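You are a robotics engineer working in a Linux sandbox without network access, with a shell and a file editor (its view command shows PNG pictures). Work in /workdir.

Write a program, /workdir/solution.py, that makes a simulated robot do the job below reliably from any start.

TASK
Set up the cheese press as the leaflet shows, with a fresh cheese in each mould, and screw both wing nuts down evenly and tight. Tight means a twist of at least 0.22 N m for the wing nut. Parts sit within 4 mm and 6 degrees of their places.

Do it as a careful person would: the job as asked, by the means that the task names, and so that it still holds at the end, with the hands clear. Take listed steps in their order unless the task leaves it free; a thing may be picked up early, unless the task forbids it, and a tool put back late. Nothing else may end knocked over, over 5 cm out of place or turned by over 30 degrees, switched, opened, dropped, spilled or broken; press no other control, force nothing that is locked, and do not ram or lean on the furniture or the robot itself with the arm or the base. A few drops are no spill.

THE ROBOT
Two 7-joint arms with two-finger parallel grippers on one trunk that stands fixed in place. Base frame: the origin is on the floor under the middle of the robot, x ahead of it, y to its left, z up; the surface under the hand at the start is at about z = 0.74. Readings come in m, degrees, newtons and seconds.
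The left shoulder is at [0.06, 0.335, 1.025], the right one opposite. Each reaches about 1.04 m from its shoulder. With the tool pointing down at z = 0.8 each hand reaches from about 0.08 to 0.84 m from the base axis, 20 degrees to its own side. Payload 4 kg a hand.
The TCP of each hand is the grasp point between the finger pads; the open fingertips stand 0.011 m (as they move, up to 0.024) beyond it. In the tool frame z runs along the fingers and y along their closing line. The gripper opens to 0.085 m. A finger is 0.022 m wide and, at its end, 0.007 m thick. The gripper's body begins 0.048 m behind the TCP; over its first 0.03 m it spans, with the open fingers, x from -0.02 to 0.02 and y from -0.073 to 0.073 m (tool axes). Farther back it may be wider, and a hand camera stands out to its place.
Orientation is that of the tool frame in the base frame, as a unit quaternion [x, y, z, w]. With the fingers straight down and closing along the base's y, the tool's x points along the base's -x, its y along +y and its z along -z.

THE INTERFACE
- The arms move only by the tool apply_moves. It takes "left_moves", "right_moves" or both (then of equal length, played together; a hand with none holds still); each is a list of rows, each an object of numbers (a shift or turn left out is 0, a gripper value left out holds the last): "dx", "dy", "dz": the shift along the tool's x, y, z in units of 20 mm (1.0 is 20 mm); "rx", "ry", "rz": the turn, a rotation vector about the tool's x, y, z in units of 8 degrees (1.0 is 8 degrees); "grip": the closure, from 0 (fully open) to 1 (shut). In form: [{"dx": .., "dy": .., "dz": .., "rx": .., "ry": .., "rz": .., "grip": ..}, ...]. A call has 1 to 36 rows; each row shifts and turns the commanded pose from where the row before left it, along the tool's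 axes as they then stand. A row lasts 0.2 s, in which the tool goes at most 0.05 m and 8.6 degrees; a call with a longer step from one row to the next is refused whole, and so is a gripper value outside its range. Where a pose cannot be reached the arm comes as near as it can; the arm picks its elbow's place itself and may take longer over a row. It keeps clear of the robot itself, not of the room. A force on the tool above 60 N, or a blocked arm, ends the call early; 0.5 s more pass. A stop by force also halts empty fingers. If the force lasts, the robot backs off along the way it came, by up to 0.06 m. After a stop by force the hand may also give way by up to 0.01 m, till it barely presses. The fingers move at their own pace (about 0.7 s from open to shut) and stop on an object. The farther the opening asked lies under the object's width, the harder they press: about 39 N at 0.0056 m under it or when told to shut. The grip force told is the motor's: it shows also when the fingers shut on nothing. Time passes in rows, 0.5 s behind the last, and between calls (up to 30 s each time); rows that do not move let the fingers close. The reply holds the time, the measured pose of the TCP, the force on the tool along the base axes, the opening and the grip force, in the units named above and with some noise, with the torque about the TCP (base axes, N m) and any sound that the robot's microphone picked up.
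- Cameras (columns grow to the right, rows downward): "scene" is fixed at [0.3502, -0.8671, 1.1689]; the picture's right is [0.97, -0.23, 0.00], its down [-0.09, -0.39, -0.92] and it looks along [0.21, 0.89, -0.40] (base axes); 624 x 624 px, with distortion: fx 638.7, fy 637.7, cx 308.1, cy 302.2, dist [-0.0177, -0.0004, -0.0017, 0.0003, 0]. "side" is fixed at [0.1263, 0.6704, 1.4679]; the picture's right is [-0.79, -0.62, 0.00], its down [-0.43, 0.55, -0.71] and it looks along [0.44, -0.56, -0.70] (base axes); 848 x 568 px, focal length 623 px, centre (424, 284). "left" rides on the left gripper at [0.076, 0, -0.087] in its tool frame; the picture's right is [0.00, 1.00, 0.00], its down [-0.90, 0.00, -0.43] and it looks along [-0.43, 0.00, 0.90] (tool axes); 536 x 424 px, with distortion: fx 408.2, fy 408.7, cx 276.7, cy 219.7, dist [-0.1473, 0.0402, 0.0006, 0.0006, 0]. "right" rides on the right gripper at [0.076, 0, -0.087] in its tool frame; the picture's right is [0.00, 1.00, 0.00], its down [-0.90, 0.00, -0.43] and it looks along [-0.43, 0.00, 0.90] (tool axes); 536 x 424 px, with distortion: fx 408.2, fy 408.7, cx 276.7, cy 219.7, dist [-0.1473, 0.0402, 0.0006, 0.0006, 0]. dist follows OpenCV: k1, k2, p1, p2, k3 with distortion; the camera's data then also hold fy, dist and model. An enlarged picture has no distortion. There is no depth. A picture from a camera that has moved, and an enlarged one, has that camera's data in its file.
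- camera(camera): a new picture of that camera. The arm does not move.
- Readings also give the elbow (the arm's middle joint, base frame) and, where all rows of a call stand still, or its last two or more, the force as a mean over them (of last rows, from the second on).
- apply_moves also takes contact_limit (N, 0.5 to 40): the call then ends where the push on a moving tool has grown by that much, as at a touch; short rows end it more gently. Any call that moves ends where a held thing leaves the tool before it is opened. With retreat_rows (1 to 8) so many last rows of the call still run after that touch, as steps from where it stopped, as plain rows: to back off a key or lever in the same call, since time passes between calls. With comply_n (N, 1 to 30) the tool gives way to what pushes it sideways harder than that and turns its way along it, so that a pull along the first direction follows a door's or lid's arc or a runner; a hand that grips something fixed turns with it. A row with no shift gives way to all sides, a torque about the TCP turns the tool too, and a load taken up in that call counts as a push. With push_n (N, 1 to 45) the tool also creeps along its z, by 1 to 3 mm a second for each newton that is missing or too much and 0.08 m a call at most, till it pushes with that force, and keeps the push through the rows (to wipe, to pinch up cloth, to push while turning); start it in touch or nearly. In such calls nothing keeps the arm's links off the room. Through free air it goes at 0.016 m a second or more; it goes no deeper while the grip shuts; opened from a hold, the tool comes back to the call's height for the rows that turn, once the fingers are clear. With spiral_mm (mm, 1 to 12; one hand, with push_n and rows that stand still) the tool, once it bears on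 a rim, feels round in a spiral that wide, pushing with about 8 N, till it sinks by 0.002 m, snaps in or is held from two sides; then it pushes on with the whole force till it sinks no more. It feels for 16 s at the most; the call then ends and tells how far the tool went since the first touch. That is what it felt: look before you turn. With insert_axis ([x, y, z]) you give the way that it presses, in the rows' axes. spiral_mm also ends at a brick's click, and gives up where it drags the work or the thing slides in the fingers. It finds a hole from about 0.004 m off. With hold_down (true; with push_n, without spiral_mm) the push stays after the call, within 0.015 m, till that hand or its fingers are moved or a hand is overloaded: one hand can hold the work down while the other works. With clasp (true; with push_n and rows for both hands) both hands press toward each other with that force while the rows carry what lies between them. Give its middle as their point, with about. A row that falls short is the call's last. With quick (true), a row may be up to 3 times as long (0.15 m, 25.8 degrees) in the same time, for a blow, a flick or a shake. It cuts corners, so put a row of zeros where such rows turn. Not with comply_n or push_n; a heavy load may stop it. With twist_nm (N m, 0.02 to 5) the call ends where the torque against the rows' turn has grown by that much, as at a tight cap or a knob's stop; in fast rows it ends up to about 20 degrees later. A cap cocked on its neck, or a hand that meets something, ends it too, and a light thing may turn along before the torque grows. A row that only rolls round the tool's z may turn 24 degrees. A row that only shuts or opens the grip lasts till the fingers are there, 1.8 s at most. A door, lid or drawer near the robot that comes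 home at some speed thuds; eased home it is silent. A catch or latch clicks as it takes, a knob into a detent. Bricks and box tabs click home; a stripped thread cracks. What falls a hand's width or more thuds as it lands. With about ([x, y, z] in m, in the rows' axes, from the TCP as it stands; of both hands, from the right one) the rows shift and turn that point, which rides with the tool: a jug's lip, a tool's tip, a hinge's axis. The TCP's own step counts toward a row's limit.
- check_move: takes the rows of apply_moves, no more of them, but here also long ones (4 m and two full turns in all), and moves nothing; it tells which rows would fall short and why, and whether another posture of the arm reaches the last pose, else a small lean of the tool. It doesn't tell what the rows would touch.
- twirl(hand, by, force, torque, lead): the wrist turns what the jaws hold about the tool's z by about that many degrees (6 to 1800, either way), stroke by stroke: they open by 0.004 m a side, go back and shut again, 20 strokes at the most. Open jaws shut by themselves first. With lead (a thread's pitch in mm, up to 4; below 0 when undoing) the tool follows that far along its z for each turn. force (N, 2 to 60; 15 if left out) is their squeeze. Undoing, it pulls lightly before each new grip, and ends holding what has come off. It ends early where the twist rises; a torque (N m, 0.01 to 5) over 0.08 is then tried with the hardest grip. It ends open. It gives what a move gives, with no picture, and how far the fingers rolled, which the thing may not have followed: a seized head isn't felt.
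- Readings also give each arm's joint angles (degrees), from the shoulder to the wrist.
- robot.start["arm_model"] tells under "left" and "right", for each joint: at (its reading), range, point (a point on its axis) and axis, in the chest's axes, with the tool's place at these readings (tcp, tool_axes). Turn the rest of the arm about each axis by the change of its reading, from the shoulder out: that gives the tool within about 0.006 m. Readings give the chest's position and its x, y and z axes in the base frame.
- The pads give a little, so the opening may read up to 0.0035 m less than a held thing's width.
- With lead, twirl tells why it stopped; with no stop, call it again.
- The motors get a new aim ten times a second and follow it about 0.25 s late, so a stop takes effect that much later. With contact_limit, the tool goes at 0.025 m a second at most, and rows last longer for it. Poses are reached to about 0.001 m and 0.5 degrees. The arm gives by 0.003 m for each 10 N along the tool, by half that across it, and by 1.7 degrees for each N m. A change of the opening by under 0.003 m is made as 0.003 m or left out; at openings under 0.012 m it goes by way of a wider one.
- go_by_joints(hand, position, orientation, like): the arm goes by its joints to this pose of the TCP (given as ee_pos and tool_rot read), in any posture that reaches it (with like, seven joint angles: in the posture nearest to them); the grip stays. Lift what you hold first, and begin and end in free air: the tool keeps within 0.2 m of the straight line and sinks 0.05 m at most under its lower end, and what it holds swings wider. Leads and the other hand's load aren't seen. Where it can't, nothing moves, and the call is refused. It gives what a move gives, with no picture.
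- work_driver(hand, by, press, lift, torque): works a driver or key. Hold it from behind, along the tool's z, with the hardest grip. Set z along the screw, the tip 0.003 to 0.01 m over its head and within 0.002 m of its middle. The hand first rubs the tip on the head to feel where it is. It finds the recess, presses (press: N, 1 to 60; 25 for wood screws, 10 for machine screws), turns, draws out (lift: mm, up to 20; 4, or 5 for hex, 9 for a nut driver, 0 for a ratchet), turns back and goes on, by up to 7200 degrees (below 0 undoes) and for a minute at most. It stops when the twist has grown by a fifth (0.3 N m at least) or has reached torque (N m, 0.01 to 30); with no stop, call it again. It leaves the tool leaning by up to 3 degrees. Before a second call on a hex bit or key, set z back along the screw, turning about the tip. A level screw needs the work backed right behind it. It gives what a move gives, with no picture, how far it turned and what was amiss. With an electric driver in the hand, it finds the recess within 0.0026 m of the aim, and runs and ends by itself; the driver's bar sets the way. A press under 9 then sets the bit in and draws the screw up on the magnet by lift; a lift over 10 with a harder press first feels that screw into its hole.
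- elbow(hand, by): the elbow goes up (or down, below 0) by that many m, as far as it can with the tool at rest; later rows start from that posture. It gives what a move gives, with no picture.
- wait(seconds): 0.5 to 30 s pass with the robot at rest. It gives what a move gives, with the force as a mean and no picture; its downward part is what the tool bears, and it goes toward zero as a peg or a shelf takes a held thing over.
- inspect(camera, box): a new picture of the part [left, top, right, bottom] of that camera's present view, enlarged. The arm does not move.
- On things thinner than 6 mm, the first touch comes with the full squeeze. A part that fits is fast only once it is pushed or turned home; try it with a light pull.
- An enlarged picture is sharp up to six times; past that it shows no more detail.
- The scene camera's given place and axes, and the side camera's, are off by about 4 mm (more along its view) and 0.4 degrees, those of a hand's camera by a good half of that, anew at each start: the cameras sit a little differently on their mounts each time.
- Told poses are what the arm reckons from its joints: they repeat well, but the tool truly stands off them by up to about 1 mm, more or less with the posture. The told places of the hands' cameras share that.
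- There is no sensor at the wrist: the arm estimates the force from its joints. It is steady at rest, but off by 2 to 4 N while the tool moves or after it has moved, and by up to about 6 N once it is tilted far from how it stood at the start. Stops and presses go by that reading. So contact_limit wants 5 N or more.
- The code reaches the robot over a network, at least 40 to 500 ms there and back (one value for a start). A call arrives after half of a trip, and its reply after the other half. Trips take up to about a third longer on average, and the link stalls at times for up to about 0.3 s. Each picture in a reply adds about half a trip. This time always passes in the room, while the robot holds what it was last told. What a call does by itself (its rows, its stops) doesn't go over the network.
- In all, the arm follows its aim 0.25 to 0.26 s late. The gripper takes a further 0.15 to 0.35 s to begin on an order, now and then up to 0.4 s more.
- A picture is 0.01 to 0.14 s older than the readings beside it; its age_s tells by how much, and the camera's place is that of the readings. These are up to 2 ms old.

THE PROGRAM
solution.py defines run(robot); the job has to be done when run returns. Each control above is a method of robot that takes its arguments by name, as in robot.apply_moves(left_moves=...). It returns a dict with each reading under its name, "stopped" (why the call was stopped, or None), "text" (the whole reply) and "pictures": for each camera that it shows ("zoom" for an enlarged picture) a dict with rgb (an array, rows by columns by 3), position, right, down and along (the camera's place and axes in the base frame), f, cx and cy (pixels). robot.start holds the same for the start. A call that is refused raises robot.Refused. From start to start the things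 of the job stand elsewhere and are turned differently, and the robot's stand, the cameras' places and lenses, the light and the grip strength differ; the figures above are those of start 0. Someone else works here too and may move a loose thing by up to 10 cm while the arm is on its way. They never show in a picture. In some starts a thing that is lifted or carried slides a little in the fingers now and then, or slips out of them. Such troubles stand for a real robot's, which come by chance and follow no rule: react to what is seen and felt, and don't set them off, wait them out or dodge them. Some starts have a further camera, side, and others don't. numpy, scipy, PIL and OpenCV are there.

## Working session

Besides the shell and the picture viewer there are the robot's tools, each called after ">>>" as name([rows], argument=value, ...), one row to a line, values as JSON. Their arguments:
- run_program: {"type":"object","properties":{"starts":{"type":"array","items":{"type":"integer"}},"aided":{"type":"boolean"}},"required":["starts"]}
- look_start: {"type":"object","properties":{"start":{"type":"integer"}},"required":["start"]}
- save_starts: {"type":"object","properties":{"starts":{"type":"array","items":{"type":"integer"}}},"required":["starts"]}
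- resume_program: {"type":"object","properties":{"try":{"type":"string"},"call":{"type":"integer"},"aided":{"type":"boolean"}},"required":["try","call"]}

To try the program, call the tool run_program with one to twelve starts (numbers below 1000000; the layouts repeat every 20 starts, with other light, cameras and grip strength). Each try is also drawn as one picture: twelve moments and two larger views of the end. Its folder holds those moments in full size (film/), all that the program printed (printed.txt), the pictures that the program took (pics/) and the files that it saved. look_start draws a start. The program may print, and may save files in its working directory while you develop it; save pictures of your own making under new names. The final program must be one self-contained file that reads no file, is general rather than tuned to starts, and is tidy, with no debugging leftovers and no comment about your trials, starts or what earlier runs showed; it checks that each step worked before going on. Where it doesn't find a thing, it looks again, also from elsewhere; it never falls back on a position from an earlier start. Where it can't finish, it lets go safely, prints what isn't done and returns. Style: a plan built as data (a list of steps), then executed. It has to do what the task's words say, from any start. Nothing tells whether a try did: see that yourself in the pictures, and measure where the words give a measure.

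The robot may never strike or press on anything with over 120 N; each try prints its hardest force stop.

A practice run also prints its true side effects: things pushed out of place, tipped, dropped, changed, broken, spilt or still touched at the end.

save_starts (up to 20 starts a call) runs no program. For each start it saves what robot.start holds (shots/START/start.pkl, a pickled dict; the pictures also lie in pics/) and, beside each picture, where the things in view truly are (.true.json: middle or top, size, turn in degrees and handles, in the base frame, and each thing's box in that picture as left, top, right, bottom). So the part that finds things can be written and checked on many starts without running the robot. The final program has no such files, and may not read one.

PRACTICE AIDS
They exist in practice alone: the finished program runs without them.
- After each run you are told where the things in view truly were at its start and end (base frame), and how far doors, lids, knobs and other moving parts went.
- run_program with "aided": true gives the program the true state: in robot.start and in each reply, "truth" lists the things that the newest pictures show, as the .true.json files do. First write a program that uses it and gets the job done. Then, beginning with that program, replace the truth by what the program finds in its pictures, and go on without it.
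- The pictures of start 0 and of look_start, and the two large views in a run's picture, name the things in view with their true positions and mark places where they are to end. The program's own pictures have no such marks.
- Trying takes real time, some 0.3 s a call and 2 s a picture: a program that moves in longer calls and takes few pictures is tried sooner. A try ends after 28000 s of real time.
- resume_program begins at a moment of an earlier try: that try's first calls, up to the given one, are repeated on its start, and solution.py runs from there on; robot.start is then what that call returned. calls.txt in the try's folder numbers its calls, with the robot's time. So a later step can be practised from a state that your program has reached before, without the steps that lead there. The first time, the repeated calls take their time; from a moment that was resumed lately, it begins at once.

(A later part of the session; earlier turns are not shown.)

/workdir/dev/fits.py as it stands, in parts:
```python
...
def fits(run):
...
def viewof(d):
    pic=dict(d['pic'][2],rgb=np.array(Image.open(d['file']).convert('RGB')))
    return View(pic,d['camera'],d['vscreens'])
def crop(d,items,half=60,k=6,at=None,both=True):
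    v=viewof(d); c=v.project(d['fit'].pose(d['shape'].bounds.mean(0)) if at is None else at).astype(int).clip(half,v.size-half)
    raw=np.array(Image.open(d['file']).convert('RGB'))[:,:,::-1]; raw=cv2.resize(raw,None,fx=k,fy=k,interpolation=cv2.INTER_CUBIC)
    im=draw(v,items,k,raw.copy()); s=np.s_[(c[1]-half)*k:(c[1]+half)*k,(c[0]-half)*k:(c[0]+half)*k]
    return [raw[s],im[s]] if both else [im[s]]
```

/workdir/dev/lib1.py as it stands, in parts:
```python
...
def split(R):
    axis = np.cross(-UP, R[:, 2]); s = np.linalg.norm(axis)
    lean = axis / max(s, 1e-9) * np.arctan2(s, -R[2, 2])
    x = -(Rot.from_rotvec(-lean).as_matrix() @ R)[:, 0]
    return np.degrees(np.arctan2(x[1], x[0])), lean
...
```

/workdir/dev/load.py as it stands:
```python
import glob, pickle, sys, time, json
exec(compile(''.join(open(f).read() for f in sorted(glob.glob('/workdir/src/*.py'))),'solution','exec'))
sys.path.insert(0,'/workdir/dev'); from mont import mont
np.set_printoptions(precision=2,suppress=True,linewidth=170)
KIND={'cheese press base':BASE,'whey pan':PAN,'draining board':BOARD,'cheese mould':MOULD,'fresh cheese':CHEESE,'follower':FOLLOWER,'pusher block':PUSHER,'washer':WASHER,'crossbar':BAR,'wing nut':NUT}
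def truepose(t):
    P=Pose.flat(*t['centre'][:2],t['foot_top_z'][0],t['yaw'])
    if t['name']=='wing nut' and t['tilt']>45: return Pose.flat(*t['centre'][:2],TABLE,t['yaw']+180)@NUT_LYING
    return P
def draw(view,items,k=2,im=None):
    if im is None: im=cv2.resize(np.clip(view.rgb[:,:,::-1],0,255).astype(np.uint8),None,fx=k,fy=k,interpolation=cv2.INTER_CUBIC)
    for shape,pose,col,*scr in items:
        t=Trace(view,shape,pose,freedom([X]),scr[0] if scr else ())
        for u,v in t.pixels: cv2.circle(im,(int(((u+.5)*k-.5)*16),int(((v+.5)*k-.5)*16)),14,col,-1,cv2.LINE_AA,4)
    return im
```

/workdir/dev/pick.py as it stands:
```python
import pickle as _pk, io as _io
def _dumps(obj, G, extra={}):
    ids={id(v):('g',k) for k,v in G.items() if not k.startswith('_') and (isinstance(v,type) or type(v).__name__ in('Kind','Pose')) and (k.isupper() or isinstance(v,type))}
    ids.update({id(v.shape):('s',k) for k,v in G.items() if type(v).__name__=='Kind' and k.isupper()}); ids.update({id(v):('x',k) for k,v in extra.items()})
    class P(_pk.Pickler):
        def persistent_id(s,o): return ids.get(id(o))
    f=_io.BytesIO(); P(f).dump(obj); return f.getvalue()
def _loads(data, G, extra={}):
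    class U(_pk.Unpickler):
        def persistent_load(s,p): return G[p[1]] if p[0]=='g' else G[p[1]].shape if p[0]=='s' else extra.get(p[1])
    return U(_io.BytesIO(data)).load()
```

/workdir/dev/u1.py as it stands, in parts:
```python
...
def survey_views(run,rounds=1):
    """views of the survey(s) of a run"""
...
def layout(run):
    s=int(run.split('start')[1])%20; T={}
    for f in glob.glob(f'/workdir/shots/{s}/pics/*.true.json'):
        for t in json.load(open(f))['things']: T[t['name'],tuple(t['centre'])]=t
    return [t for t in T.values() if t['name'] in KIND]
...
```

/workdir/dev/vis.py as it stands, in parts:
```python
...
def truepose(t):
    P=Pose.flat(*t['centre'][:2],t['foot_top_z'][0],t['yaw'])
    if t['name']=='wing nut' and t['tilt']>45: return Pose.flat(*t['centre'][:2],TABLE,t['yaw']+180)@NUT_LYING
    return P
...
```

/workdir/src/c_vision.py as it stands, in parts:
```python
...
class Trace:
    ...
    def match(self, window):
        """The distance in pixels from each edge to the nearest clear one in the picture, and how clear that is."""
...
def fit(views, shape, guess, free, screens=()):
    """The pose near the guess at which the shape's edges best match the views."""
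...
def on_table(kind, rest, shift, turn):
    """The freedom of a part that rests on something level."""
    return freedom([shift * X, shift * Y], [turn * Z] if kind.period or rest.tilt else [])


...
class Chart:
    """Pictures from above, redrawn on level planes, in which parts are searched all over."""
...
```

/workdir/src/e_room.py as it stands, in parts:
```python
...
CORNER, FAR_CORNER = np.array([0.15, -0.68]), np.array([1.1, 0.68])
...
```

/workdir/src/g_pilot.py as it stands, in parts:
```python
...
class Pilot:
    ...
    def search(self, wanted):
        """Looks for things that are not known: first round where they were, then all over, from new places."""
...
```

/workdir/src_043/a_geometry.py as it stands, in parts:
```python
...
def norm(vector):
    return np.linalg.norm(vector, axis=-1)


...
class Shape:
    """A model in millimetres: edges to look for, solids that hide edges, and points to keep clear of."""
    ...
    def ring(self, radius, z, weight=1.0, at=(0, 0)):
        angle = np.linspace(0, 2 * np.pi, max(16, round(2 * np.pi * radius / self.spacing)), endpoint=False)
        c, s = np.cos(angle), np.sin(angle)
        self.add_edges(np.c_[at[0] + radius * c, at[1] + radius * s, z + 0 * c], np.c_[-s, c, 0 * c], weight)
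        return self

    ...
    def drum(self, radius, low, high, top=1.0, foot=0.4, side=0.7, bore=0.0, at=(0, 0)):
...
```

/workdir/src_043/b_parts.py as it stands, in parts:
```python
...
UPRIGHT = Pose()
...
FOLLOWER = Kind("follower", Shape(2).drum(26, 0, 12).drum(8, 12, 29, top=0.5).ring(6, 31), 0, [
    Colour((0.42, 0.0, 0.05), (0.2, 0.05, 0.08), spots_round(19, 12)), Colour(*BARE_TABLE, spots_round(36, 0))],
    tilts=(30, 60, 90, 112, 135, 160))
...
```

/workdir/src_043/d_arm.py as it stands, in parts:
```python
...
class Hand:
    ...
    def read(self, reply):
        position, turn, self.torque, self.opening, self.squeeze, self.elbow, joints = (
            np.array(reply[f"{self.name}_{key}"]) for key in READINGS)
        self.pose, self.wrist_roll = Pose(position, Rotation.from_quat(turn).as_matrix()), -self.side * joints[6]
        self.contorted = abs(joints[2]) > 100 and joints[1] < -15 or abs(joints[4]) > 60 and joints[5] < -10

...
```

```bash
cd /workdir; for r in 043_start108; do echo == $r; n=$(grep -n "DONE 7" runs/$r/log.txt | head -1 | cut -d: -f1); sed -n "$n,+48p" runs/$r/log.txt | cut -c1-170; done; sed -n 1,75p src/f_planner.py
```

```text
== 043_start108
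149 318s DONE 7 fit the right follower cpu 62
149 318s  pick follower left cost 0.2 (699 76 779) yaw 135 lean 0 -> (566 -2 861) yaw 149 lean 0 fine
151 321s    #44 locate follower q 0.75 seen 0.96 doubt 0.13 dist 187 moved (-0.9 -1.3 0.0) (0.0 0.0 0.0) 
152 325s    feel off (0.9 -0.6 -0.1) rot (0.2 -0.1 -0.3) F [-1.2 -1.6 -1.8]
155 330s    held 0.0155 41.6
157 333s    #45 check_hold follower q 0.60 seen 0.66 doubt 0.44 dist 146 moved (0.1 0.0 -0.9) (0.1 0.1 0.0) 
157 333s    #45 check_hold follower q 0.64 seen 0.66 doubt 0.50 dist 146 moved (-0.4 0.2 -1.7) (0.3 0.4 0.0) 
157 333s    #45 check_hold follower q 0.53 seen 0.65 doubt 0.59 dist 148 moved (-0.8 0.6 0.4) (5.0 8.3 0.0) 
157 333s    #45 locate mould q 0.70 seen 0.56 doubt 0.14 dist 198 moved (-1.7 1.1 0.0) (0.0 0.0 0.0) 
158 336s    feel off (0.3 -0.5 -0.2) rot (0.1 -0.0 -0.2) F [-1.4 -0.6 -1.6]
159 336s    #46 check_hold follower q 0.61 seen 0.61 doubt 0.44 dist 147 moved (0.1 -0.1 0.0) (0.1 0.1 0.0) 
159 336s    #46 check_hold follower q 0.67 seen 0.58 doubt 0.52 dist 147 moved (2.0 -0.9 1.4) (2.9 4.8 0.0) 
159 336s    #46 check_hold follower q 0.67 seen 0.59 doubt 0.52 dist 148 moved (1.1 -0.4 3.4) (3.0 5.0 0.0) 
159 336s TROUBLE Trouble the follower stays 3.0 mm above its place
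162 341s    #47 check_hold follower q 0.46 seen 0.67 doubt 0.48 dist 145 moved (-0.0 -0.1 0.0) (0.1 0.0 0.0) 
162 341s    #47 check_hold follower q 0.46 seen 0.67 doubt 0.62 dist 145 moved (-0.1 -0.1 0.1) (0.1 0.0 0.0) 
162 341s    #47 check_hold follower q 0.39 seen 0.66 doubt 0.81 dist 148 moved (1.5 -4.0 -1.2) (9.6 2.4 0.0) 
162 341s    #47 locate mould q 0.66 seen 0.56 doubt 0.14 dist 199 moved (0.1 0.0 0.0) (0.0 0.0 0.0) 
163 344s    feel off (0.6 -0.6 3.0) rot (0.1 -0.2 -0.0) F [-1.3 -1.9  1.9]
164 344s    #48 check_hold follower q 0.45 seen 0.63 doubt 0.49 dist 145 moved (-0.1 0.3 0.1) (0.3 0.1 0.0) 
164 344s    #48 check_hold follower q 0.61 seen 0.56 doubt 0.56 dist 145 moved (-0.1 1.0 -1.3) (8.2 2.1 0.0) 
164 344s    #48 check_hold follower q 0.50 seen 0.61 doubt 0.69 dist 148 moved (-0.5 1.5 0.4) (10.1 2.5 0.0) 
164 344s TROUBLE Trouble the follower stays 4.8 mm above its place
167 350s    #49 check_hold follower q 0.45 seen 0.69 doubt 0.52 dist 146 moved (-1.8 1.5 -0.5) (0.4 0.4 0.0) 
167 350s    #49 check_hold follower q 0.59 seen 0.65 doubt 0.53 dist 146 moved (-1.3 0.9 -0.7) (-9.2 -8.9 -0.0) 
167 350s    #49 check_hold follower q 0.60 seen 0.66 doubt 0.52 dist 148 moved (-1.4 1.5 1.4) (1.1 1.0 0.0) 
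167 350s    #49 locate mould q 0.71 seen 0.49 doubt 0.14 dist 199 moved (-0.1 0.1 0.0) (0.0 0.0 0.0) 
169 356s    feel off (0.6 -0.0 -0.4) rot (-0.2 -0.0 -0.1) F [-1.4 -0.7 -0.3]
170 356s    #50 check_hold follower q 0.56 seen 0.60 doubt 0.46 dist 148 moved (0.1 -0.3 0.2) (0.0 0.0 -0.0) 
170 356s    #50 check_hold follower q 0.67 seen 0.58 doubt 0.54 dist 148 moved (1.4 -2.1 2.0) (3.6 3.5 -0.0) 
170 356s    #50 check_hold follower q 0.67 seen 0.57 doubt 0.54 dist 148 moved (0.2 -0.9 3.8) (4.7 4.6 -0.0) 
170 356s TROUBLE Trouble the follower stays 3.4 mm above its place
173 360s    #51 check_hold follower q 0.46 seen 0.70 doubt 0.48 dist 145 moved (-0.1 -0.2 0.1) (0.1 0.1 -0.0) 
173 360s    #51 check_hold follower q 0.46 seen 0.66 doubt 0.61 dist 145 moved (0.2 -0.1 0.4) (-0.1 -0.1 0.0) 
173 360s    #51 check_hold follower q 0.42 seen 0.68 doubt 0.63 dist 148 moved (2.8 -3.1 1.1) (8.1 7.8 -0.0) 
173 360s    #51 locate mould q 0.64 seen 0.55 doubt 0.14 dist 199 moved (0.6 -0.4 0.0) (0.0 0.0 0.0) 
174 363s    feel off (0.6 -0.4 3.1) rot (-0.1 -0.2 -0.1) F [-0.2 -0.8  3.7]
175 363s    #52 check_hold follower q 0.45 seen 0.67 doubt 0.48 dist 145 moved (-0.3 0.3 0.3) (0.3 0.3 0.0) 
175 363s    #52 check_hold follower q 0.56 seen 0.60 doubt 0.57 dist 145 moved (-0.5 0.9 -0.9) (5.1 4.9 0.0) 
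175 363s    #52 check_hold follower q 0.59 seen 0.67 doubt 0.54 dist 148 moved (-0.1 -0.4 3.9) (8.5 8.2 0.0) 
175 363s TROUBLE Trouble the follower stays 4.3 mm above its place
178 369s    #53 check_hold follower q 0.34 seen 0.66 doubt 0.54 dist 145 moved (-1.2 1.4 -0.5) (-0.1 -0.1 0.0) 
178 369s    #53 check_hold follower q 0.64 seen 0.66 doubt 0.49 dist 145 moved (-1.9 2.3 -1.8) (-5.4 -5.4 0.0) 
178 369s    #53 check_hold follower q 0.64 seen 0.66 doubt 0.50 dist 148 moved (-1.7 1.7 1.9) (2.9 2.9 -0.0) 
179 374s    feel off (0.9 -1.0 0.3) rot (-0.1 -0.2 0.1) F [-1.1 -2.6 -1.4]
181 377s  pick follower right cost 0.0 (381 -1 779) yaw -135 lean 0 -> (565 -1 861) yaw -151 lean 0 fine
184 385s    #54 locate follower q 0.80 seen 0.96 doubt 0.12 dist 181 moved (1.8 -0.7 0.0) (0.0 0.0 0.0) 
185 389s    feel off (0.1 -0.3 -0.4) rot (0.1 0.0 0.1) F [ 0.7 -0.3  0.9]
188 393s    held 0.0155 41.3


# ------------------------------------------------------------------------------ grips and carries

# Widths between the pads: of the part, on the way to it, as asked for when holding, and to let go.
Jaws = namedtuple("Jaws", "width opening squeeze release")
# The tool's pose in the part's frame, the point it pinches, and whether the part can be fitted from this grip.
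Grip = namedtuple("Grip", "tool point jaws cost fine")
# A pose to bring a part to: how high it starts to go in, how far above it it is let go, and its turn on the way in.
Goal = namedtuple("Goal", "pose rest entry drop swing fine", defaults=(0.0, 0.0, 0.0, False))
Carry = namedtuple("Carry", "cost hand thing grip pick goal")

APPROACH, HOVER = 0.035, 0.008
DISC, HUB = "the follower's disc", "the wing nut's hub"
# The greatest tilts at which parts may be let go and still fall onto their feet.
SLANTS = {NUT: (28,), MOULD: (28,), CHEESE: (28,), PUSHER: (28,), FOLLOWER: (28, 45, 55), WASHER: (28, 45), BAR: (45,)}
JAWS = {kind: Jaws(*np.array(widths) * MM) for kind, widths in {
    PAN: (2, 25, 0, 20), BOARD: (14, 35, 0, 30), MOULD: (60, 80, 0, 70), CHEESE: (51, 72, 49.6, 62),
    FOLLOWER: (16, 35, 0, 28), PUSHER: (38, 58, 0, 50), BAR: (34, 47, 0, 45), WASHER: (28, 44, 0, 38),
    NUT: (48, 64, 0, 60), DISC: (52, 72, 0, 64), HUB: (18, 32, 0, 28)}.items()}


def pinches(point, yaws, floor, jaws, rest=UPRIGHT, rolls=(0,), cost=0.0, fine=True):
    """Grips on a point of a resting part, in millimetres, with the pads' lowest corner at the height floor."""
    point = np.array(point) * MM
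    for yaw, pitch, roll in itertools.product(yaws, (0, 10, -10, 20, -20, 30, -30), rolls):
        R = spin(spin(Z, yaw)[:, 0], roll) @ pointing(yaw, pitch)
        corner = PAD_HALF * abs(R[2, 0]) + (jaws.opening / 2 + 0.007) * abs(R[2, 1])
        depth = (point[2] - floor * MM - corner) / -R[2, 2]
        tool = rest.inverse() @ Pose(point + (depth - fingertip(jaws.width)) * R[:, 2], R)
        awkward = cost + 0.04 * abs(pitch) + 0.02 * max(0, -pitch) + 0.1 * abs(roll)
        if depth > 0:
            yield Grip(tool, rest.local(point), jaws, awkward, fine and abs(pitch) <= 20 and not roll)


def bar_grips():
    for side, (offset, cost) in itertools.product((-1, 1), ((50, 0.0), (70, 0.8), (100, 1.5))):
        point, yaw = (side * offset, 0, 13), 90 + 90 * side
        yield from pinches(point, [yaw], 2.5, JAWS[BAR], UPRIGHT, (0, 7, -7, 14, -14), cost, offset < 80)
        yield from pinches(point, [yaw + 180], 2.5, JAWS[BAR], UPRIGHT, (0, 7, -7, 14, -14), cost + 0.5, False)


def lying_nut_grips(rest, length):
    """Endwise, to move the nut, and by its wing tips, of which one may lie right on the table."""
    endwise = Jaws(length * MM, 0.036, 0.0, 0.028)
    yield from pinches((0, -3, 9), (0, 180), 1.5, endwise, rest, cost=1.0, fine=False)
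    for slant, side in itertools.product((0,) if rest is NUT_ROLLED else range(-30, 51, 10), (1, -1)):
        R = pointing(90 * side, slant * side)
        edge, y = (-side, max(3.5, 12 - 0.3 * slant)) if slant > 0 else (side, -5 - 0.2 * slant)
        tool = Pose(np.array([0, y, 0.4]) * MM - R @ (edge * PAD_HALF, 0, fingertip(JAWS[NUT].width)), R)
        cost = 0.7 * (slant < 40) + 0.01 * (50 - slant) + 0.3 * (side < 0)
        yield Grip(rest.inverse() @ tool, 0.015 * Z, JAWS[NUT], cost, False)


def tumbled_grips(kind, rest, height, jaws):
    """Across a round part that has tipped over, best slanted from its top's side; or endwise, to move it."""
    point, top, length = height * MM * Z, kind.shape.size[0] / MM, kind.shape.bounds[1, 2]
    if round(rest.tilt) == 90 and kind is not FOLLOWER:
        endwise = Jaws(length, length + 0.018, (length - 0.0008) * bool(jaws.squeeze), length + 0.012)
        yield from pinches((0, 0, top - 10), (0, 180), max(top / 2 - 8, top - 24), endwise, rest, cost=1.0, fine=False)
    for slant, side, depth in itertools.product(range(-45, 61, 15), (1, -1), (0.008, 0.004)):
        R = pointing(90 * side, slant * side)
        tool = Pose(rest(point) + (depth - fingertip(jaws.width)) * R[:, 2], R)
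        cost = 0.01 * abs(slant - rest.tilt / 2) + 0.3 * (side < 0) + 0.5 * (depth < 0.008)
        yield Grip(rest.inverse() @ tool, point, jaws, cost, False)


def ranked(grips):
    """The grips from the easiest on, and once more with the fingers barely open, for where it is cramped."""
    grips = list(grips)
    narrow = [grip._replace(jaws=grip.jaws._replace(opening=max(grip.jaws.width + 0.007, 0.014)), cost=grip.cost + 4)
              for grip in grips]
    return sorted(grips + narrow, key=lambda grip: grip.cost)
```

```bash
cd /workdir; cat > /tmp/v1.py <<'EOF'
exec(open('/workdir/dev/fits.py').read())
F=fits('043_start108'); ims=[]
for n in (45,46):
    ds=[d for d in F if d['n']==n and d['who']=='check_hold']
    ims+=crop(ds[0],[(FOLLOWER.shape,ds[0]['fit'].pose,(0,255,0),ds[0]['screens']),(FOLLOWER.shape,ds[1]['fit'].pose,(0,0,255),ds[0]['screens'])],half=90,k=3)
cv2.imwrite('/tmp/v1.png',np.vstack([np.hstack(ims[:2]),np.hstack(ims[2:])]))
EOF
python /tmp/v1.py
```

```text
(no output)
```

View /tmp/v1.png

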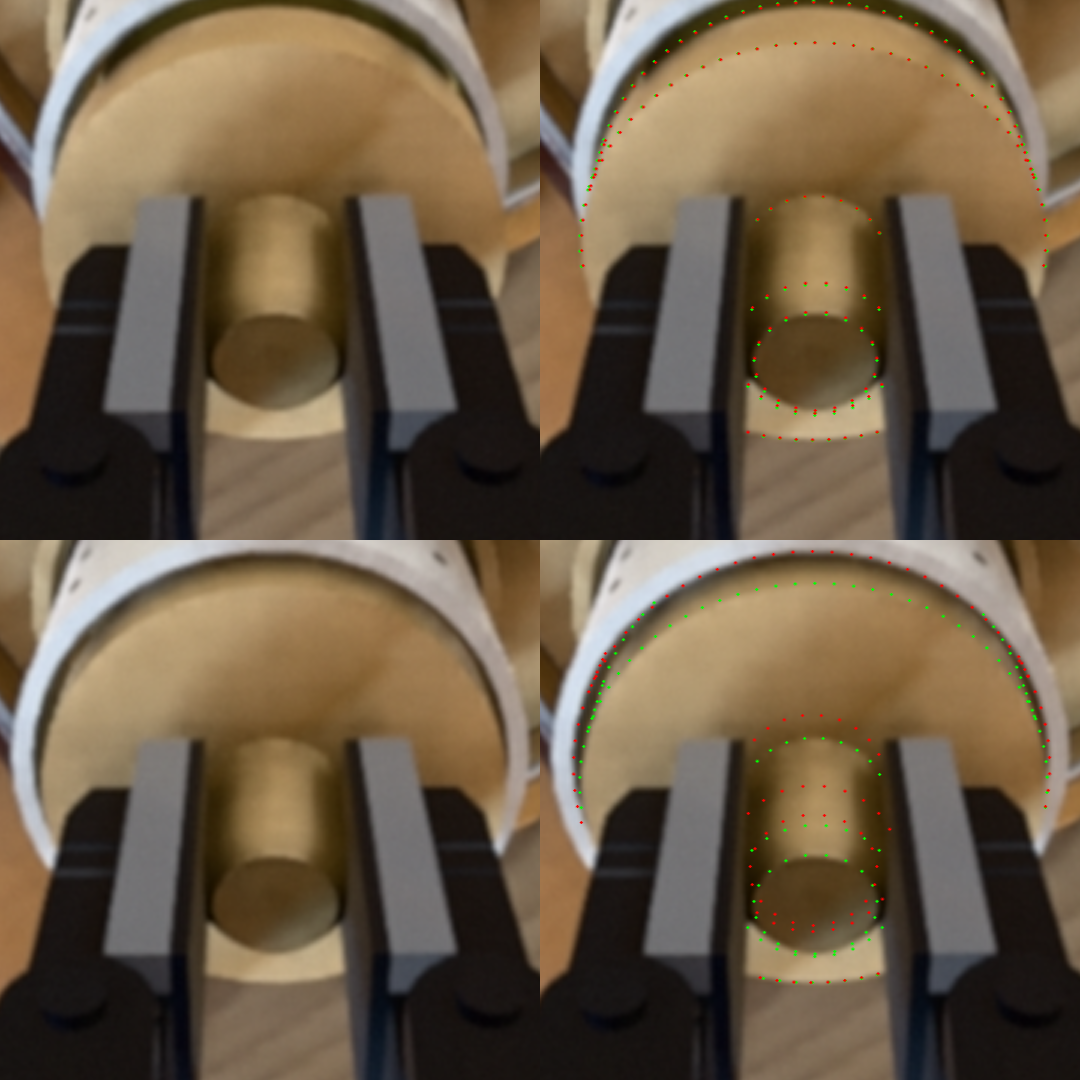

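```bash
cd /workdir; cat > dev/k1.py <<'EOF'
import re,glob,collections,numpy as np
rows=[]
pat=re.compile(r'(\d+) \d+s\s+#(\d+) check_hold (.*?) q ([\d.]+) seen ([\d.]+) doubt ([\d.inf]+) dist \d+ moved \((.*?)\) \((.*?)\)(?: err\((.*?)\).*? tilt ([\d.]+)/(\d+))?')
for f in sorted(glob.glob('/workdir/runs/0[34]*/log.txt')):
    run=f.split('/')[-2]
    if run[:3]<'030': continue
    L=open(f).read().split('\n'); prev=None; i=0
    while i<len(L):
        if ' pick ' in L[i]: prev=None
        m=[pat.match(l) for l in L[i:i+3]]
        if len(m)==3 and all(m) and len({x[2] for x in m})==1:
            q=[float(x[4]) for x in m]; mv=[np.array(x[7].split(),float) for x in m]; rot=[np.array(x[8].split(),float) for x in m]
            err=[np.array(x[9].split(),float) if x[9] else None for x in m]; tilt=[(float(x[10]),int(x[11])) if x[10] else None for x in m]
            best=int(np.argmax([1.08*q[0],q[1],q[2]]))
            rows.append(dict(run=run,n=m[0][2],kind=m[0][3],q=q,prev=prev,best=best,mv=mv,rot=rot,err=err,tilt=tilt,after=L[i-1],next=L[i+3] if i+3<len(L) else ''))
            prev=q[best]; i+=3
        else: i+=1
if __name__=='__main__':
    print(collections.Counter((r['kind'],r['best']>0) for r in rows))
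    for r in rows:
        b=r['best']
        if b and r['prev'] and r['q'][0]>.85*r['prev'] and r['q'][0]>.45:
            print(r['run'],r['n'],r['kind'][:8],'prev %.2f'%r['prev'],r['q'],'mv',r['mv'][b],'rot %.1f'%np.linalg.norm(r['rot'][b]),'| err0',r['err'][0],'errb',r['err'][b],r['tilt'][0],r['tilt'][b],'TROUBLE'*('TROUBLE' in r['next']))
EOF
python dev/k1.py | cut -c1-220
```

```text
Counter({('wing nut', False): 233, ('cheese', False): 207, ('pusher block', False): 207, ('mould', False): 146, ('follower', False): 140, ('washer', False): 130, ('crossbar', False): 118, ('draining board', False): 107, 
038_start49 15 whey pan prev 0.71 [0.69, 0.69, 0.75] mv [0.4 0.3 2.2] rot 0.6 | err0 [-0.3  0.3 -1.8] errb [ 0.4  0.1 -0.8] (0.3, 0) (1.0, 0) 
038_start63 69 washer prev 0.83 [0.79, 0.79, 0.87] mv [ 0.2 -0.5  2.6] rot 1.4 | err0 [-0.   0.8 -0.1] errb [-0.1  1.1 -0.7] (0.2, 0) (1.3, 0) 
038_start64 15 whey pan prev 0.66 [0.64, 0.7, 0.71] mv [0.5 0.1 2.9] rot 0.2 | err0 [ 0.   1.1 -0.4] errb [0.9 1.1 0.2] (0.7, 1) (1.4, 1) TROUBLE
038_start72 48 follower prev 0.58 [0.53, 0.66, 0.66] mv [ 0.3 -1.1  3. ] rot 5.8 | err0 [ 0.9 -1.4 -0.5] errb [ 1.6 -3.8  2. ] (0.5, 0) (5.8, 0) TROUBLE
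038_start72 50 follower prev 0.64 [0.62, 0.66, 0.67] mv [0.2 0.5 4.6] rot 3.0 | err0 [ 0.7 -0.4 -0.7] errb [ 2.8 -1.   0.9] (0.7, 0) (2.6, 0) 
038_start77 42 follower prev 0.55 [0.48, 0.57, 0.56] mv [ 1.4 -3.9  0.8] rot 3.0 | err0 [-0.   0.7 -1.3] errb [ 1.7 -3.8 -0.4] (0.3, 0) (3.2, 0) 
041_start68 15 whey pan prev 0.57 [0.57, 0.66, 0.64] mv [-0.3 -0.1  1.1] rot 0.4 | err0 [-0.3 -0.4 -0.6] errb [-0.3 -0.4 -0.5] (0.2, 0) (0.1, 0) 
041_start68 46 follower prev 0.65 [0.58, 0.65, 0.58] mv [ 2.8 -1.4  2.6] rot 5.1 | err0 [ 0.2 -1.1 -0.8] errb [ 4.  -2.9  1.6] (0.2, 0) (5.3, 0) TROUBLE
041_start70 17 whey pan prev 0.63 [0.64, 0.69, 0.71] mv [-0.4  0.3 -2.9] rot 2.5 | err0 [-0.8  0.   0.8] errb [-0.9  0.4 -2. ] (0.5, 1) (0.0, 1) 
041_start71 15 whey pan prev 0.69 [0.63, 0.7, 0.63] mv [-0.3 -0.2  1.3] rot 0.4 | err0 [ 0.9  0.7 -0.1] errb [0.5 0.6 0.5] (0.2, 0) (0.5, 0) 
041_start74 15 whey pan prev 0.58 [0.58, 0.66, 0.68] mv [-0.2 -1.5 -0.8] rot 4.1 | err0 [ 0.5  2.1 -2.9] errb [0.5 1.4 0.1] (0.2, 3) (2.1, 3) TROUBLE
041_start76 48 follower prev 0.55 [0.58, 0.62, 0.63] mv [ 1.  -0.9  2.9] rot 6.2 | err0 [-0.7 -0.5 -2.3] errb [ 1.8 -3.  -1.2] (0.0, 1) (5.7, 1) 
041_start76 52 follower prev 0.65 [0.61, 0.66, 0.66] mv [ 2.1 -1.4  1.6] rot 5.7 | err0 [-1.  -0.7 -2.1] errb [ 2.1 -2.8 -0.8] (0.1, 1) (5.6, 1) TROUBLE
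041_start78 56 pusher b prev 0.85 [0.79, 0.86, 0.86] mv [0.2 0.3 0.2] rot 0.7 | err0 [-0.6 -0.4 -2. ] errb [-0.5 -0.2 -1.7] (0.4, 0) (0.8, 0) 
041_start80 42 follower prev 0.56 [0.57, 0.63, 0.64] mv [ 0.2 -0.8  4.7] rot 2.0 | err0 [ 1.  -2.5 -1.4] errb [ 1.  -2.7  0.1] (0.5, 1) (1.3, 1) 
041_start82 77 washer prev 0.58 [0.65, 0.73, 0.72] mv [-0.1 -0.1  0.3] rot 3.2 | err0 [0.8 1.  0.7] errb [0.6 0.9 0.5] (1.0, 3) (3.1, 3) 
043_start103 54 follower prev 0.56 [0.56, 0.61, 0.6] mv [ 1.5 -2.5  2. ] rot 6.0 | err0 None errb None None None TROUBLE
043_start103 56 follower prev 0.61 [0.58, 0.65, 0.65] mv [ 2.2 -1.3  1.8] rot 5.5 | err0 None errb None None None TROUBLE
043_start103 58 follower prev 0.45 [0.54, 0.62, 0.63] mv [ 0.7 -1.3  4. ] rot 12.0 | err0 None errb None None None TROUBLE
043_start103 60 follower prev 0.42 [0.55, 0.6, 0.44] mv [0.  0.3 0.5] rot 6.0 | err0 None errb None None None TROUBLE
043_start103 91 washer prev 0.85 [0.79, 0.8, 0.9] mv [-0.1  0.1  2.7] rot 0.6 | err0 None errb None None None 
043_start108 15 whey pan prev 0.63 [0.61, 0.69, 0.67] mv [-0.3  0.1  0.1] rot 0.6 | err0 None errb None None None 
043_start108 46 follower prev 0.60 [0.61, 0.67, 0.67] mv [ 2.  -0.9  1.4] rot 5.6 | err0 None errb None None None TROUBLE
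043_start108 50 follower prev 0.60 [0.56, 0.67, 0.67] mv [ 1.4 -2.1  2. ] rot 5.0 | err0 None errb None None None TROUBLE
```

```bash
cd /workdir; sed -n 150,255p src/a_geometry.py; nproc; for r in runs/038* runs/041* runs/043*; do echo -n "$r:$(ls $r/pics 2>/dev/null| wc -l) "; done
```

```text
class Shape:
    """A model in millimetres: edges to look for, solids that hide edges, and points to keep clear of."""

    def __init__(self, spacing):
        self.spacing = spacing
        self.edges = np.zeros((0, 7))
        self.skin, self.bounds = np.zeros((0, 3)), None
        self.middle = self.size = None
        self.walls, self.solids, self.holes = [], [], []

    def add_edges(self, points, tangents, weight):
        if weight:
            rows = np.c_[points * MM, np.broadcast_to(tangents, points.shape), np.full(len(points), weight)]
            self.edges = np.vstack([self.edges, rows])

    def line(self, start, end, weight=1.0, pose=Pose()):
        start, end = pose(np.array(start, float)), pose(np.array(end, float))
        count = max(1, round(norm(end - start) / self.spacing))
        self.add_edges(start + (end - start) * ((np.arange(count) + 0.5) / count)[:, None], unit(end - start), weight)
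        return self

    def loop(self, outline, z, weight=1.0, pose=Pose()):
        for a, b in zip(outline, np.roll(outline, -1, 0)):
            self.line((*a, z), (*b, z), weight, pose)
        return self

    def ring(self, radius, z, weight=1.0, at=(0, 0)):
        angle = np.linspace(0, 2 * np.pi, max(16, round(2 * np.pi * radius / self.spacing)), endpoint=False)
        c, s = np.cos(angle), np.sin(angle)
        self.add_edges(np.c_[at[0] + radius * c, at[1] + radius * s, z + 0 * c], np.c_[-s, c, 0 * c], weight)
        return self

    def prism(self, outline, low, high, top=1.0, foot=0.4, pose=Pose()):
        outline = np.array(outline, float)
        self.solids.append(Prism(outline * MM, low * MM, high * MM, Pose(pose.p * MM, pose.R)))
        self.loop(outline, high, top, pose).loop(outline, low, foot, pose)
        for corner in outline:
            self.line((*corner, low), (*corner, high), min(top, foot), pose)
        rim = np.vstack([np.linspace(a, b, int(norm(b - a) / 5) + 1, endpoint=False)
                         for a, b in zip(outline, np.roll(outline, -1, 0))])
        grid = np.mgrid[rim[:, 0].min():rim[:, 0].max():7, rim[:, 1].min():rim[:, 1].max():7].reshape(2, -1).T
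        face = [q for q in grid if cv2.pointPolygonTest(outline.astype(np.float32), tuple(q), False) > 0]
        self.add_skin(rim, low, high, face, pose)
        return self

    def block(self, length, width, low, high, weight=1.0, at=(0, 0)):
        """A wooden block with its edges chamfered by 2 mm."""
        self.prism(rectangle(length, width, at), low + 2, high - 2, top=weight, foot=weight / 2)
        return self.prism(rectangle(length - 4, width - 4, at), high - 2, high, top=weight / 2, foot=0)

    def drum(self, radius, low, high, top=1.0, foot=0.4, side=0.7, bore=0.0, at=(0, 0)):
        self.solids.append(Drum(np.array(at) * MM, radius * MM, low * MM, high * MM, bore * MM))
        self.ring(radius, high, top, at).ring(radius, low, foot, at)
        if side:
            count = max(1, round((high - low) / self.spacing))
            heights = low + (high - low) * (np.arange(count) + 0.5) / count
            self.walls.append((np.array(at) * MM, radius * MM, heights * MM, side))
        circles = []
        for r in np.arange(radius, bore, -6):
            angle = np.linspace(0, 2 * np.pi, int(r * 1.4) + 4, endpoint=False)
            circles.append(np.c_[np.cos(angle), np.sin(angle)] * r + at)
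        self.add_skin(circles[0], low, high, np.vstack(circles), Pose())
        return self

    def hole(self, radius, top, at):
        self.holes.append(Drum(np.array(at) * MM, radius * MM, -1, 1, 0))
        return self.ring(radius, top, 1.0, at)

    def add_skin(self, rim, low, high, face, pose):
        layers = [np.c_[rim, np.full(len(rim), z)] for z in np.linspace(low, high, int((high - low) / 12) + 2)]
        layers.append(np.c_[np.reshape(face, (-1, 2)), np.full(len(face), high)])
        self.skin = np.vstack([self.skin, pose(np.vstack(layers)) * MM])
        self.bounds = np.array([self.skin.min(0), self.skin.max(0)])
        self.middle, self.size = self.bounds.mean(0), np.ptp(self.bounds, axis=0)

    def outline(self, eye):
        """Points, tangents and weights of the edges, with the round walls' outlines as seen from eye."""
        rows = [self.edges]
        for centre, radius, heights, weight in self.walls:
            distance = norm(eye[:2] - centre)
            if distance > 1.5 * radius:
                for sign in (-1, 1):
                    angle = np.radians(bearing(eye[:2] - centre)) + sign * np.arccos(radius / distance)
                    x, y = centre + radius * np.array([np.cos(angle), np.sin(angle)])
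                    rows.append(np.array([(x, y, z, 0, 0, 1, weight) for z in heights]))
        rows = np.vstack(rows)
        return rows[:, :3], rows[:, 3:6], rows[:, 6]

    def may_hide(self, points, eye):
        """Whether the box round the shape meets the box round the lines of sight, up to the shape's top."""
        if not len(self.skin):
            return bool(self.solids)
        low, high = self.bounds
        tops = points + (eye - points) * ((high[2] - points[:, 2:]) / (eye[2] - points[:, 2:])).clip(0, 1)
        ends = np.vstack([points, tops if eye[2] > high[2] else eye])
        return (ends.min(0) < high).all() and (ends.max(0) > low).all()

    def distance(self, points):
        """How far the nearest of the points is from the shape, below 0 if it is inside."""
        gaps = np.min([solid.distance(points) for solid in self.solids], 0)
        return np.max([gaps] + [-hole.distance(points) for hole in self.holes], 0).min()

    def depth_inside(self, points, eye):
        """How far the line of sight from each point runs through this shape."""
        return sum(solid.chord(points, eye) for solid in self.solids) * norm(eye - points)
2
runs/038_start45:196 runs/038_start49:214 runs/038_start60:218 runs/038_start62:176 runs/038_start63:170 runs/038_start64:212 runs/038_start66:182 runs/038_start67:326 runs/038_start72:190 runs/038_start73:192 runs/038_start75:172 runs/038_start77:172 runs/041_start61:176 runs/041_start65:282 runs/041_start68:266 runs/041_start69:198 runs/041_start70:260 runs/041_start71:282 runs/041_start74:218 runs/041_start76:266 runs/041_start78:254 runs/041_start79:152 runs/041_start80:200 runs/041_start82:190 runs/043_start100:270 runs/043_start101:242 runs/043_start102:268 runs/043_start103:290 runs/043_start104:248 runs/043_start105:64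 runs/043_start106:256 runs/043_start107:266 runs/043_start108:270 runs/043_start109:262 runs/043_start110:246 runs/043_start111:262 
```

```bash
cd /workdir; cat > /tmp/k2.py <<'EOF'
exec(open('/workdir/dev/fits.py').read())
S={w:Shape(2).drum(26, 0, 12).drum(8, 12, 29, top=0.5).ring(6, 31,w) for w in (1,2,3)}
out=[]
for run in sorted(x.split('/')[-1] for x in glob.glob('/workdir/runs/0[34][813]_*')):
    if run[:3] not in('038','041','043'): continue
    try: F=[d for d in fits(run) if d['kind'] is FOLLOWER and d['who']=='check_hold' and d['file']]
    except Exception as e: print(run,'err',e); continue
    for i in range(0,len(F)-2,3):
        T=F[i:i+3]; v=viewof(T[0]); row=dict(run=run,n=T[0]['n'])
        t=T[0]['truth']
        for w,s in S.items():
            R=[fit([v],s,d['guess'],d['free'],d['screens']) for d in T]
            row[w]=[(r.quality,norm(r.pose.p-R[0].pose.p)*1000,r.pose.tilt,norm(r.pose(s.middle)-t['centre'])*1000 if t else -1) for r in R]
        row['tilt']=t['tilt'] if t else -1; row['g']=T[0]['guess'].tilt
        out.append(row)
pickle.dump(out,open('/tmp/k2.pkl','wb'))
for w in S:
    for merit in (1.08,1.2,1.3):
        c=[r for r in out if r['g']<2.5]
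        bad=[r for r in c if (b:=int(np.argmax([merit*r[w][0][0],r[w][1][0],r[w][2][0]]))) and (r[w][b][1]>1.5 or abs(r[w][b][2]-r[w][0][2])>3)]
        print(w,merit,len(c),len(bad),[(r['run'][4:]+'#%d'%r['n'],r['tilt']) for r in bad],'mean q0 %.2f'%np.mean([r[w][0][0] for r in c]), 'err %.2f'%np.mean([r[w][0][3] for r in c if r['tilt']>=0]))
EOF
time python /tmp/k2.py
```

```text
1 1.08 164 21 [('start72#48', 0), ('start72#49', 6), ('start77#42', 0), ('start65#58', 0), ('start68#46', 0), ('start68#47', 5), ('start76#52', 1), ('start76#53', 6), ('start80#42', 1), ('start82#52', 0), ('start82#53', 5), ('start103#54', -1), ('start103#55', -1), ('start103#56', -1), ('start103#58', -1), ('start103#60', -1), ('start108#46', -1), ('start108#48', -1), ('start108#49', -1), ('start108#50', -1), ('start108#52', -1)] mean q0 0.61 err 1.75
1 1.2 164 10 [('start72#48', 0), ('start72#49', 6), ('start65#58', 0), ('start68#47', 5), ('start76#53', 6), ('start82#53', 5), ('start103#55', -1), ('start108#48', -1), ('start108#49', -1), ('start108#52', -1)] mean q0 0.61 err 1.75
1 1.3 164 9 [('start72#49', 6), ('start65#58', 0), ('start68#47', 5), ('start76#53', 6), ('start82#53', 5), ('start103#55', -1), ('start108#48', -1), ('start108#49', -1), ('start108#52', -1)] mean q0 0.61 err 1.75
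2 1.08 164 14 [('start72#49', 6), ('start65#58', 0), ('start68#47', 5), ('start76#53', 6), ('start80#42', 1), ('start82#53', 5), ('start103#55', -1), ('start103#57', -1), ('start103#58', -1), ('start103#59', -1), ('start108#47', -1), ('start108#49', -1), ('start108#51', -1), ('start108#52', -1)] mean q0 0.64 err 1.76
2 1.2 164 12 [('start72#49', 6), ('start65#58', 0), ('start68#47', 5), ('start76#53', 6), ('start82#53', 5), ('start103#55', -1), ('start103#57', -1), ('start103#59', -1), ('start108#47', -1), ('start108#49', -1), ('start108#51', -1), ('start108#52', -1)] mean q0 0.64 err 1.76
2 1.3 164 12 [('start72#49', 6), ('start65#58', 0), ('start68#47', 5), ('start76#53', 6), ('start82#53', 5), ('start103#55', -1), ('start103#57', -1), ('start103#59', -1), ('start108#47', -1), ('start108#49', -1), ('start108#51', -1), ('start108#52', -1)] mean q0 0.64 err 1.76
3 1.08 164 16 [('start72#49', 6), ('start65#58', 0), ('start68#47', 5), ('start76#53', 6), ('start80#42', 1), ('start82#53', 5), ('start103#55', -1), ('start103#57', -1), ('start103#58', -1), ('start103#59', -1), ('start103#60', -1), ('start108#47', -1), ('start108#48', -1), ('start108#49', -1), ('start108#51', -1), ('start108#52', -1)] mean q0 0.66 err 1.76
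3 1.2 164 14 [('start72#49', 6), ('start65#58', 0), ('start68#47', 5), ('start76#53', 6), ('start82#53', 5), ('start103#55', -1), ('start103#57', -1), ('start103#59', -1), ('start103#60', -1), ('start108#47', -1), ('start108#48', -1), ('start108#49', -1), ('start108#51', -1), ('start108#52', -1)] mean q0 0.66 err 1.76
3 1.3 164 13 [('start72#49', 6), ('start65#58', 0), ('start68#47', 5), ('start76#53', 6), ('start82#53', 5), ('start103#55', -1), ('start103#57', -1), ('start103#59', -1), ('start108#47', -1), ('start108#48', -1), ('start108#49', -1), ('start108#51', -1), ('start108#52', -1)] mean q0 0.66 err 1.76
real	2m1.571s
user	3m39.770s
sys	0m1.591s
```

```bash
cd /workdir; cat > /tmp/k3.py <<'EOF'
exec(open('/workdir/dev/u1.py').read().split("if __name__")[0])
S={w:Shape(2).drum(26, 0, 12).drum(8, 12, 29, top=0.5).ring(6, 31,w) for w in (1,2)}
for run in ['043_start%d'%n for n in range(100,112)]+['041_start%d'%n for n in (74,76,78,79)]:
    V=survey_views(run,1); TF=[truepose(t) for t in layout(run) if t['name']=='follower']; chart=Chart(V,CORNER,FAR_CORNER,1)
    for w,s in S.items():
        FOLLOWER.shape=s; out=[]
        for score,guess in chart.search(FOLLOWER,UPRIGHT,4):
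            F=fit(V,s,guess,on_table(FOLLOWER,UPRIGHT,.006,6)); out.append('%.2f/%.2f%s'%(score,np.sqrt(score*F.quality),'*'*int(min(norm(F.pose.p-t.p) for t in TF)<.01)))
        print(run,w,out)
EOF
time python /tmp/k3.py
```

```text
043_start100 1 ['0.66/0.66*', '0.35/0.49*', '0.22/0.25', '0.20/0.26']
043_start100 2 ['0.63/0.63*', '0.32/0.45*', '0.25/0.26', '0.20/0.22']
043_start101 1 ['0.64/0.64*', '0.61/0.61*', '0.28/0.33', '0.20/0.22']
043_start101 2 ['0.60/0.62*', '0.57/0.58*', '0.24/0.29', '0.21/0.23']
043_start102 1 ['0.69/0.68*', '0.62/0.64*', '0.19/0.25', '0.19/0.20']
043_start102 2 ['0.65/0.67*', '0.57/0.62*', '0.19/0.25', '0.19/0.20']
043_start103 1 ['0.60/0.62*', '0.60/0.63*', '0.18/0.20', '0.16/0.21']
043_start103 2 ['0.56/0.60*', '0.56/0.61*', '0.19/0.21', '0.14/0.20']
043_start104 1 ['0.68/0.67*', '0.67/0.67*', '0.28/0.32', '0.18/0.28']
043_start104 2 ['0.65/0.66*', '0.62/0.65*', '0.24/0.29', '0.19/0.22']
043_start105 1 ['0.59/0.58*', '0.22/0.24', '0.18/0.19', '0.18/0.25']
043_start105 2 ['0.55/0.55*', '0.19/0.21', '0.17/0.19', '0.16/0.21']
043_start106 1 ['0.69/0.67*', '0.58/0.61*', '0.20/0.28', '0.19/0.29']
043_start106 2 ['0.66/0.66*', '0.55/0.59*', '0.17/0.20', '0.17/0.27']
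043_start107 1 ['0.57/0.55*', '0.52/0.49*', '0.19/0.21', '0.18/0.22']
043_start107 2 ['0.54/0.54*', '0.48/0.47*', '0.18/0.22', '0.16/0.18']
043_start108 1 ['0.71/0.69*', '0.68/0.63*', '0.21/0.22', '0.20/0.22']
043_start108 2 ['0.67/0.67*', '0.62/0.60*', '0.19/0.22', '0.18/0.20']
043_start109 1 ['0.65/0.67*', '0.57/0.62*', '0.20/0.29', '0.19/0.29']
043_start109 2 ['0.61/0.65*', '0.53/0.60*', '0.19/0.23', '0.18/0.26']
043_start110 1 ['0.62/0.64*', '0.27/0.43*', '0.19/0.26', '0.19/0.26']
043_start110 2 ['0.58/0.62*', '0.24/0.41*', '0.18/0.25', '0.18/0.26']
043_start111 1 ['0.60/0.59*', '0.58/0.56*', '0.19/0.27', '0.18/0.21']
043_start111 2 ['0.56/0.57*', '0.54/0.55*', '0.16/0.25', '0.16/0.25']
041_start74 1 ['0.66/0.63*', '0.61/0.62*', '0.17/0.25', '0.17/0.21']
041_start74 2 ['0.63/0.61*', '0.57/0.60*', '0.18/0.21', '0.15/0.22']
041_start76 1 ['0.64/0.55*', '0.57/0.50*', '0.22/0.25', '0.21/0.23']
041_start76 2 ['0.59/0.53*', '0.53/0.47*', '0.22/0.24', '0.19/0.22']
041_start78 1 ['0.60/0.63*', '0.55/0.61*', '0.20/0.22', '0.17/0.22']
041_start78 2 ['0.56/0.62*', '0.51/0.59*', '0.21/0.23', '0.15/0.19']
041_start79 1 ['0.64/0.62*', '0.27/0.44*', '0.22/0.26', '0.19/0.23']
041_start79 2 ['0.61/0.61*', '0.25/0.42*', '0.20/0.24', '0.19/0.23']
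real	1m1.834s
user	0m59.046s
sys	0m0.525s
```

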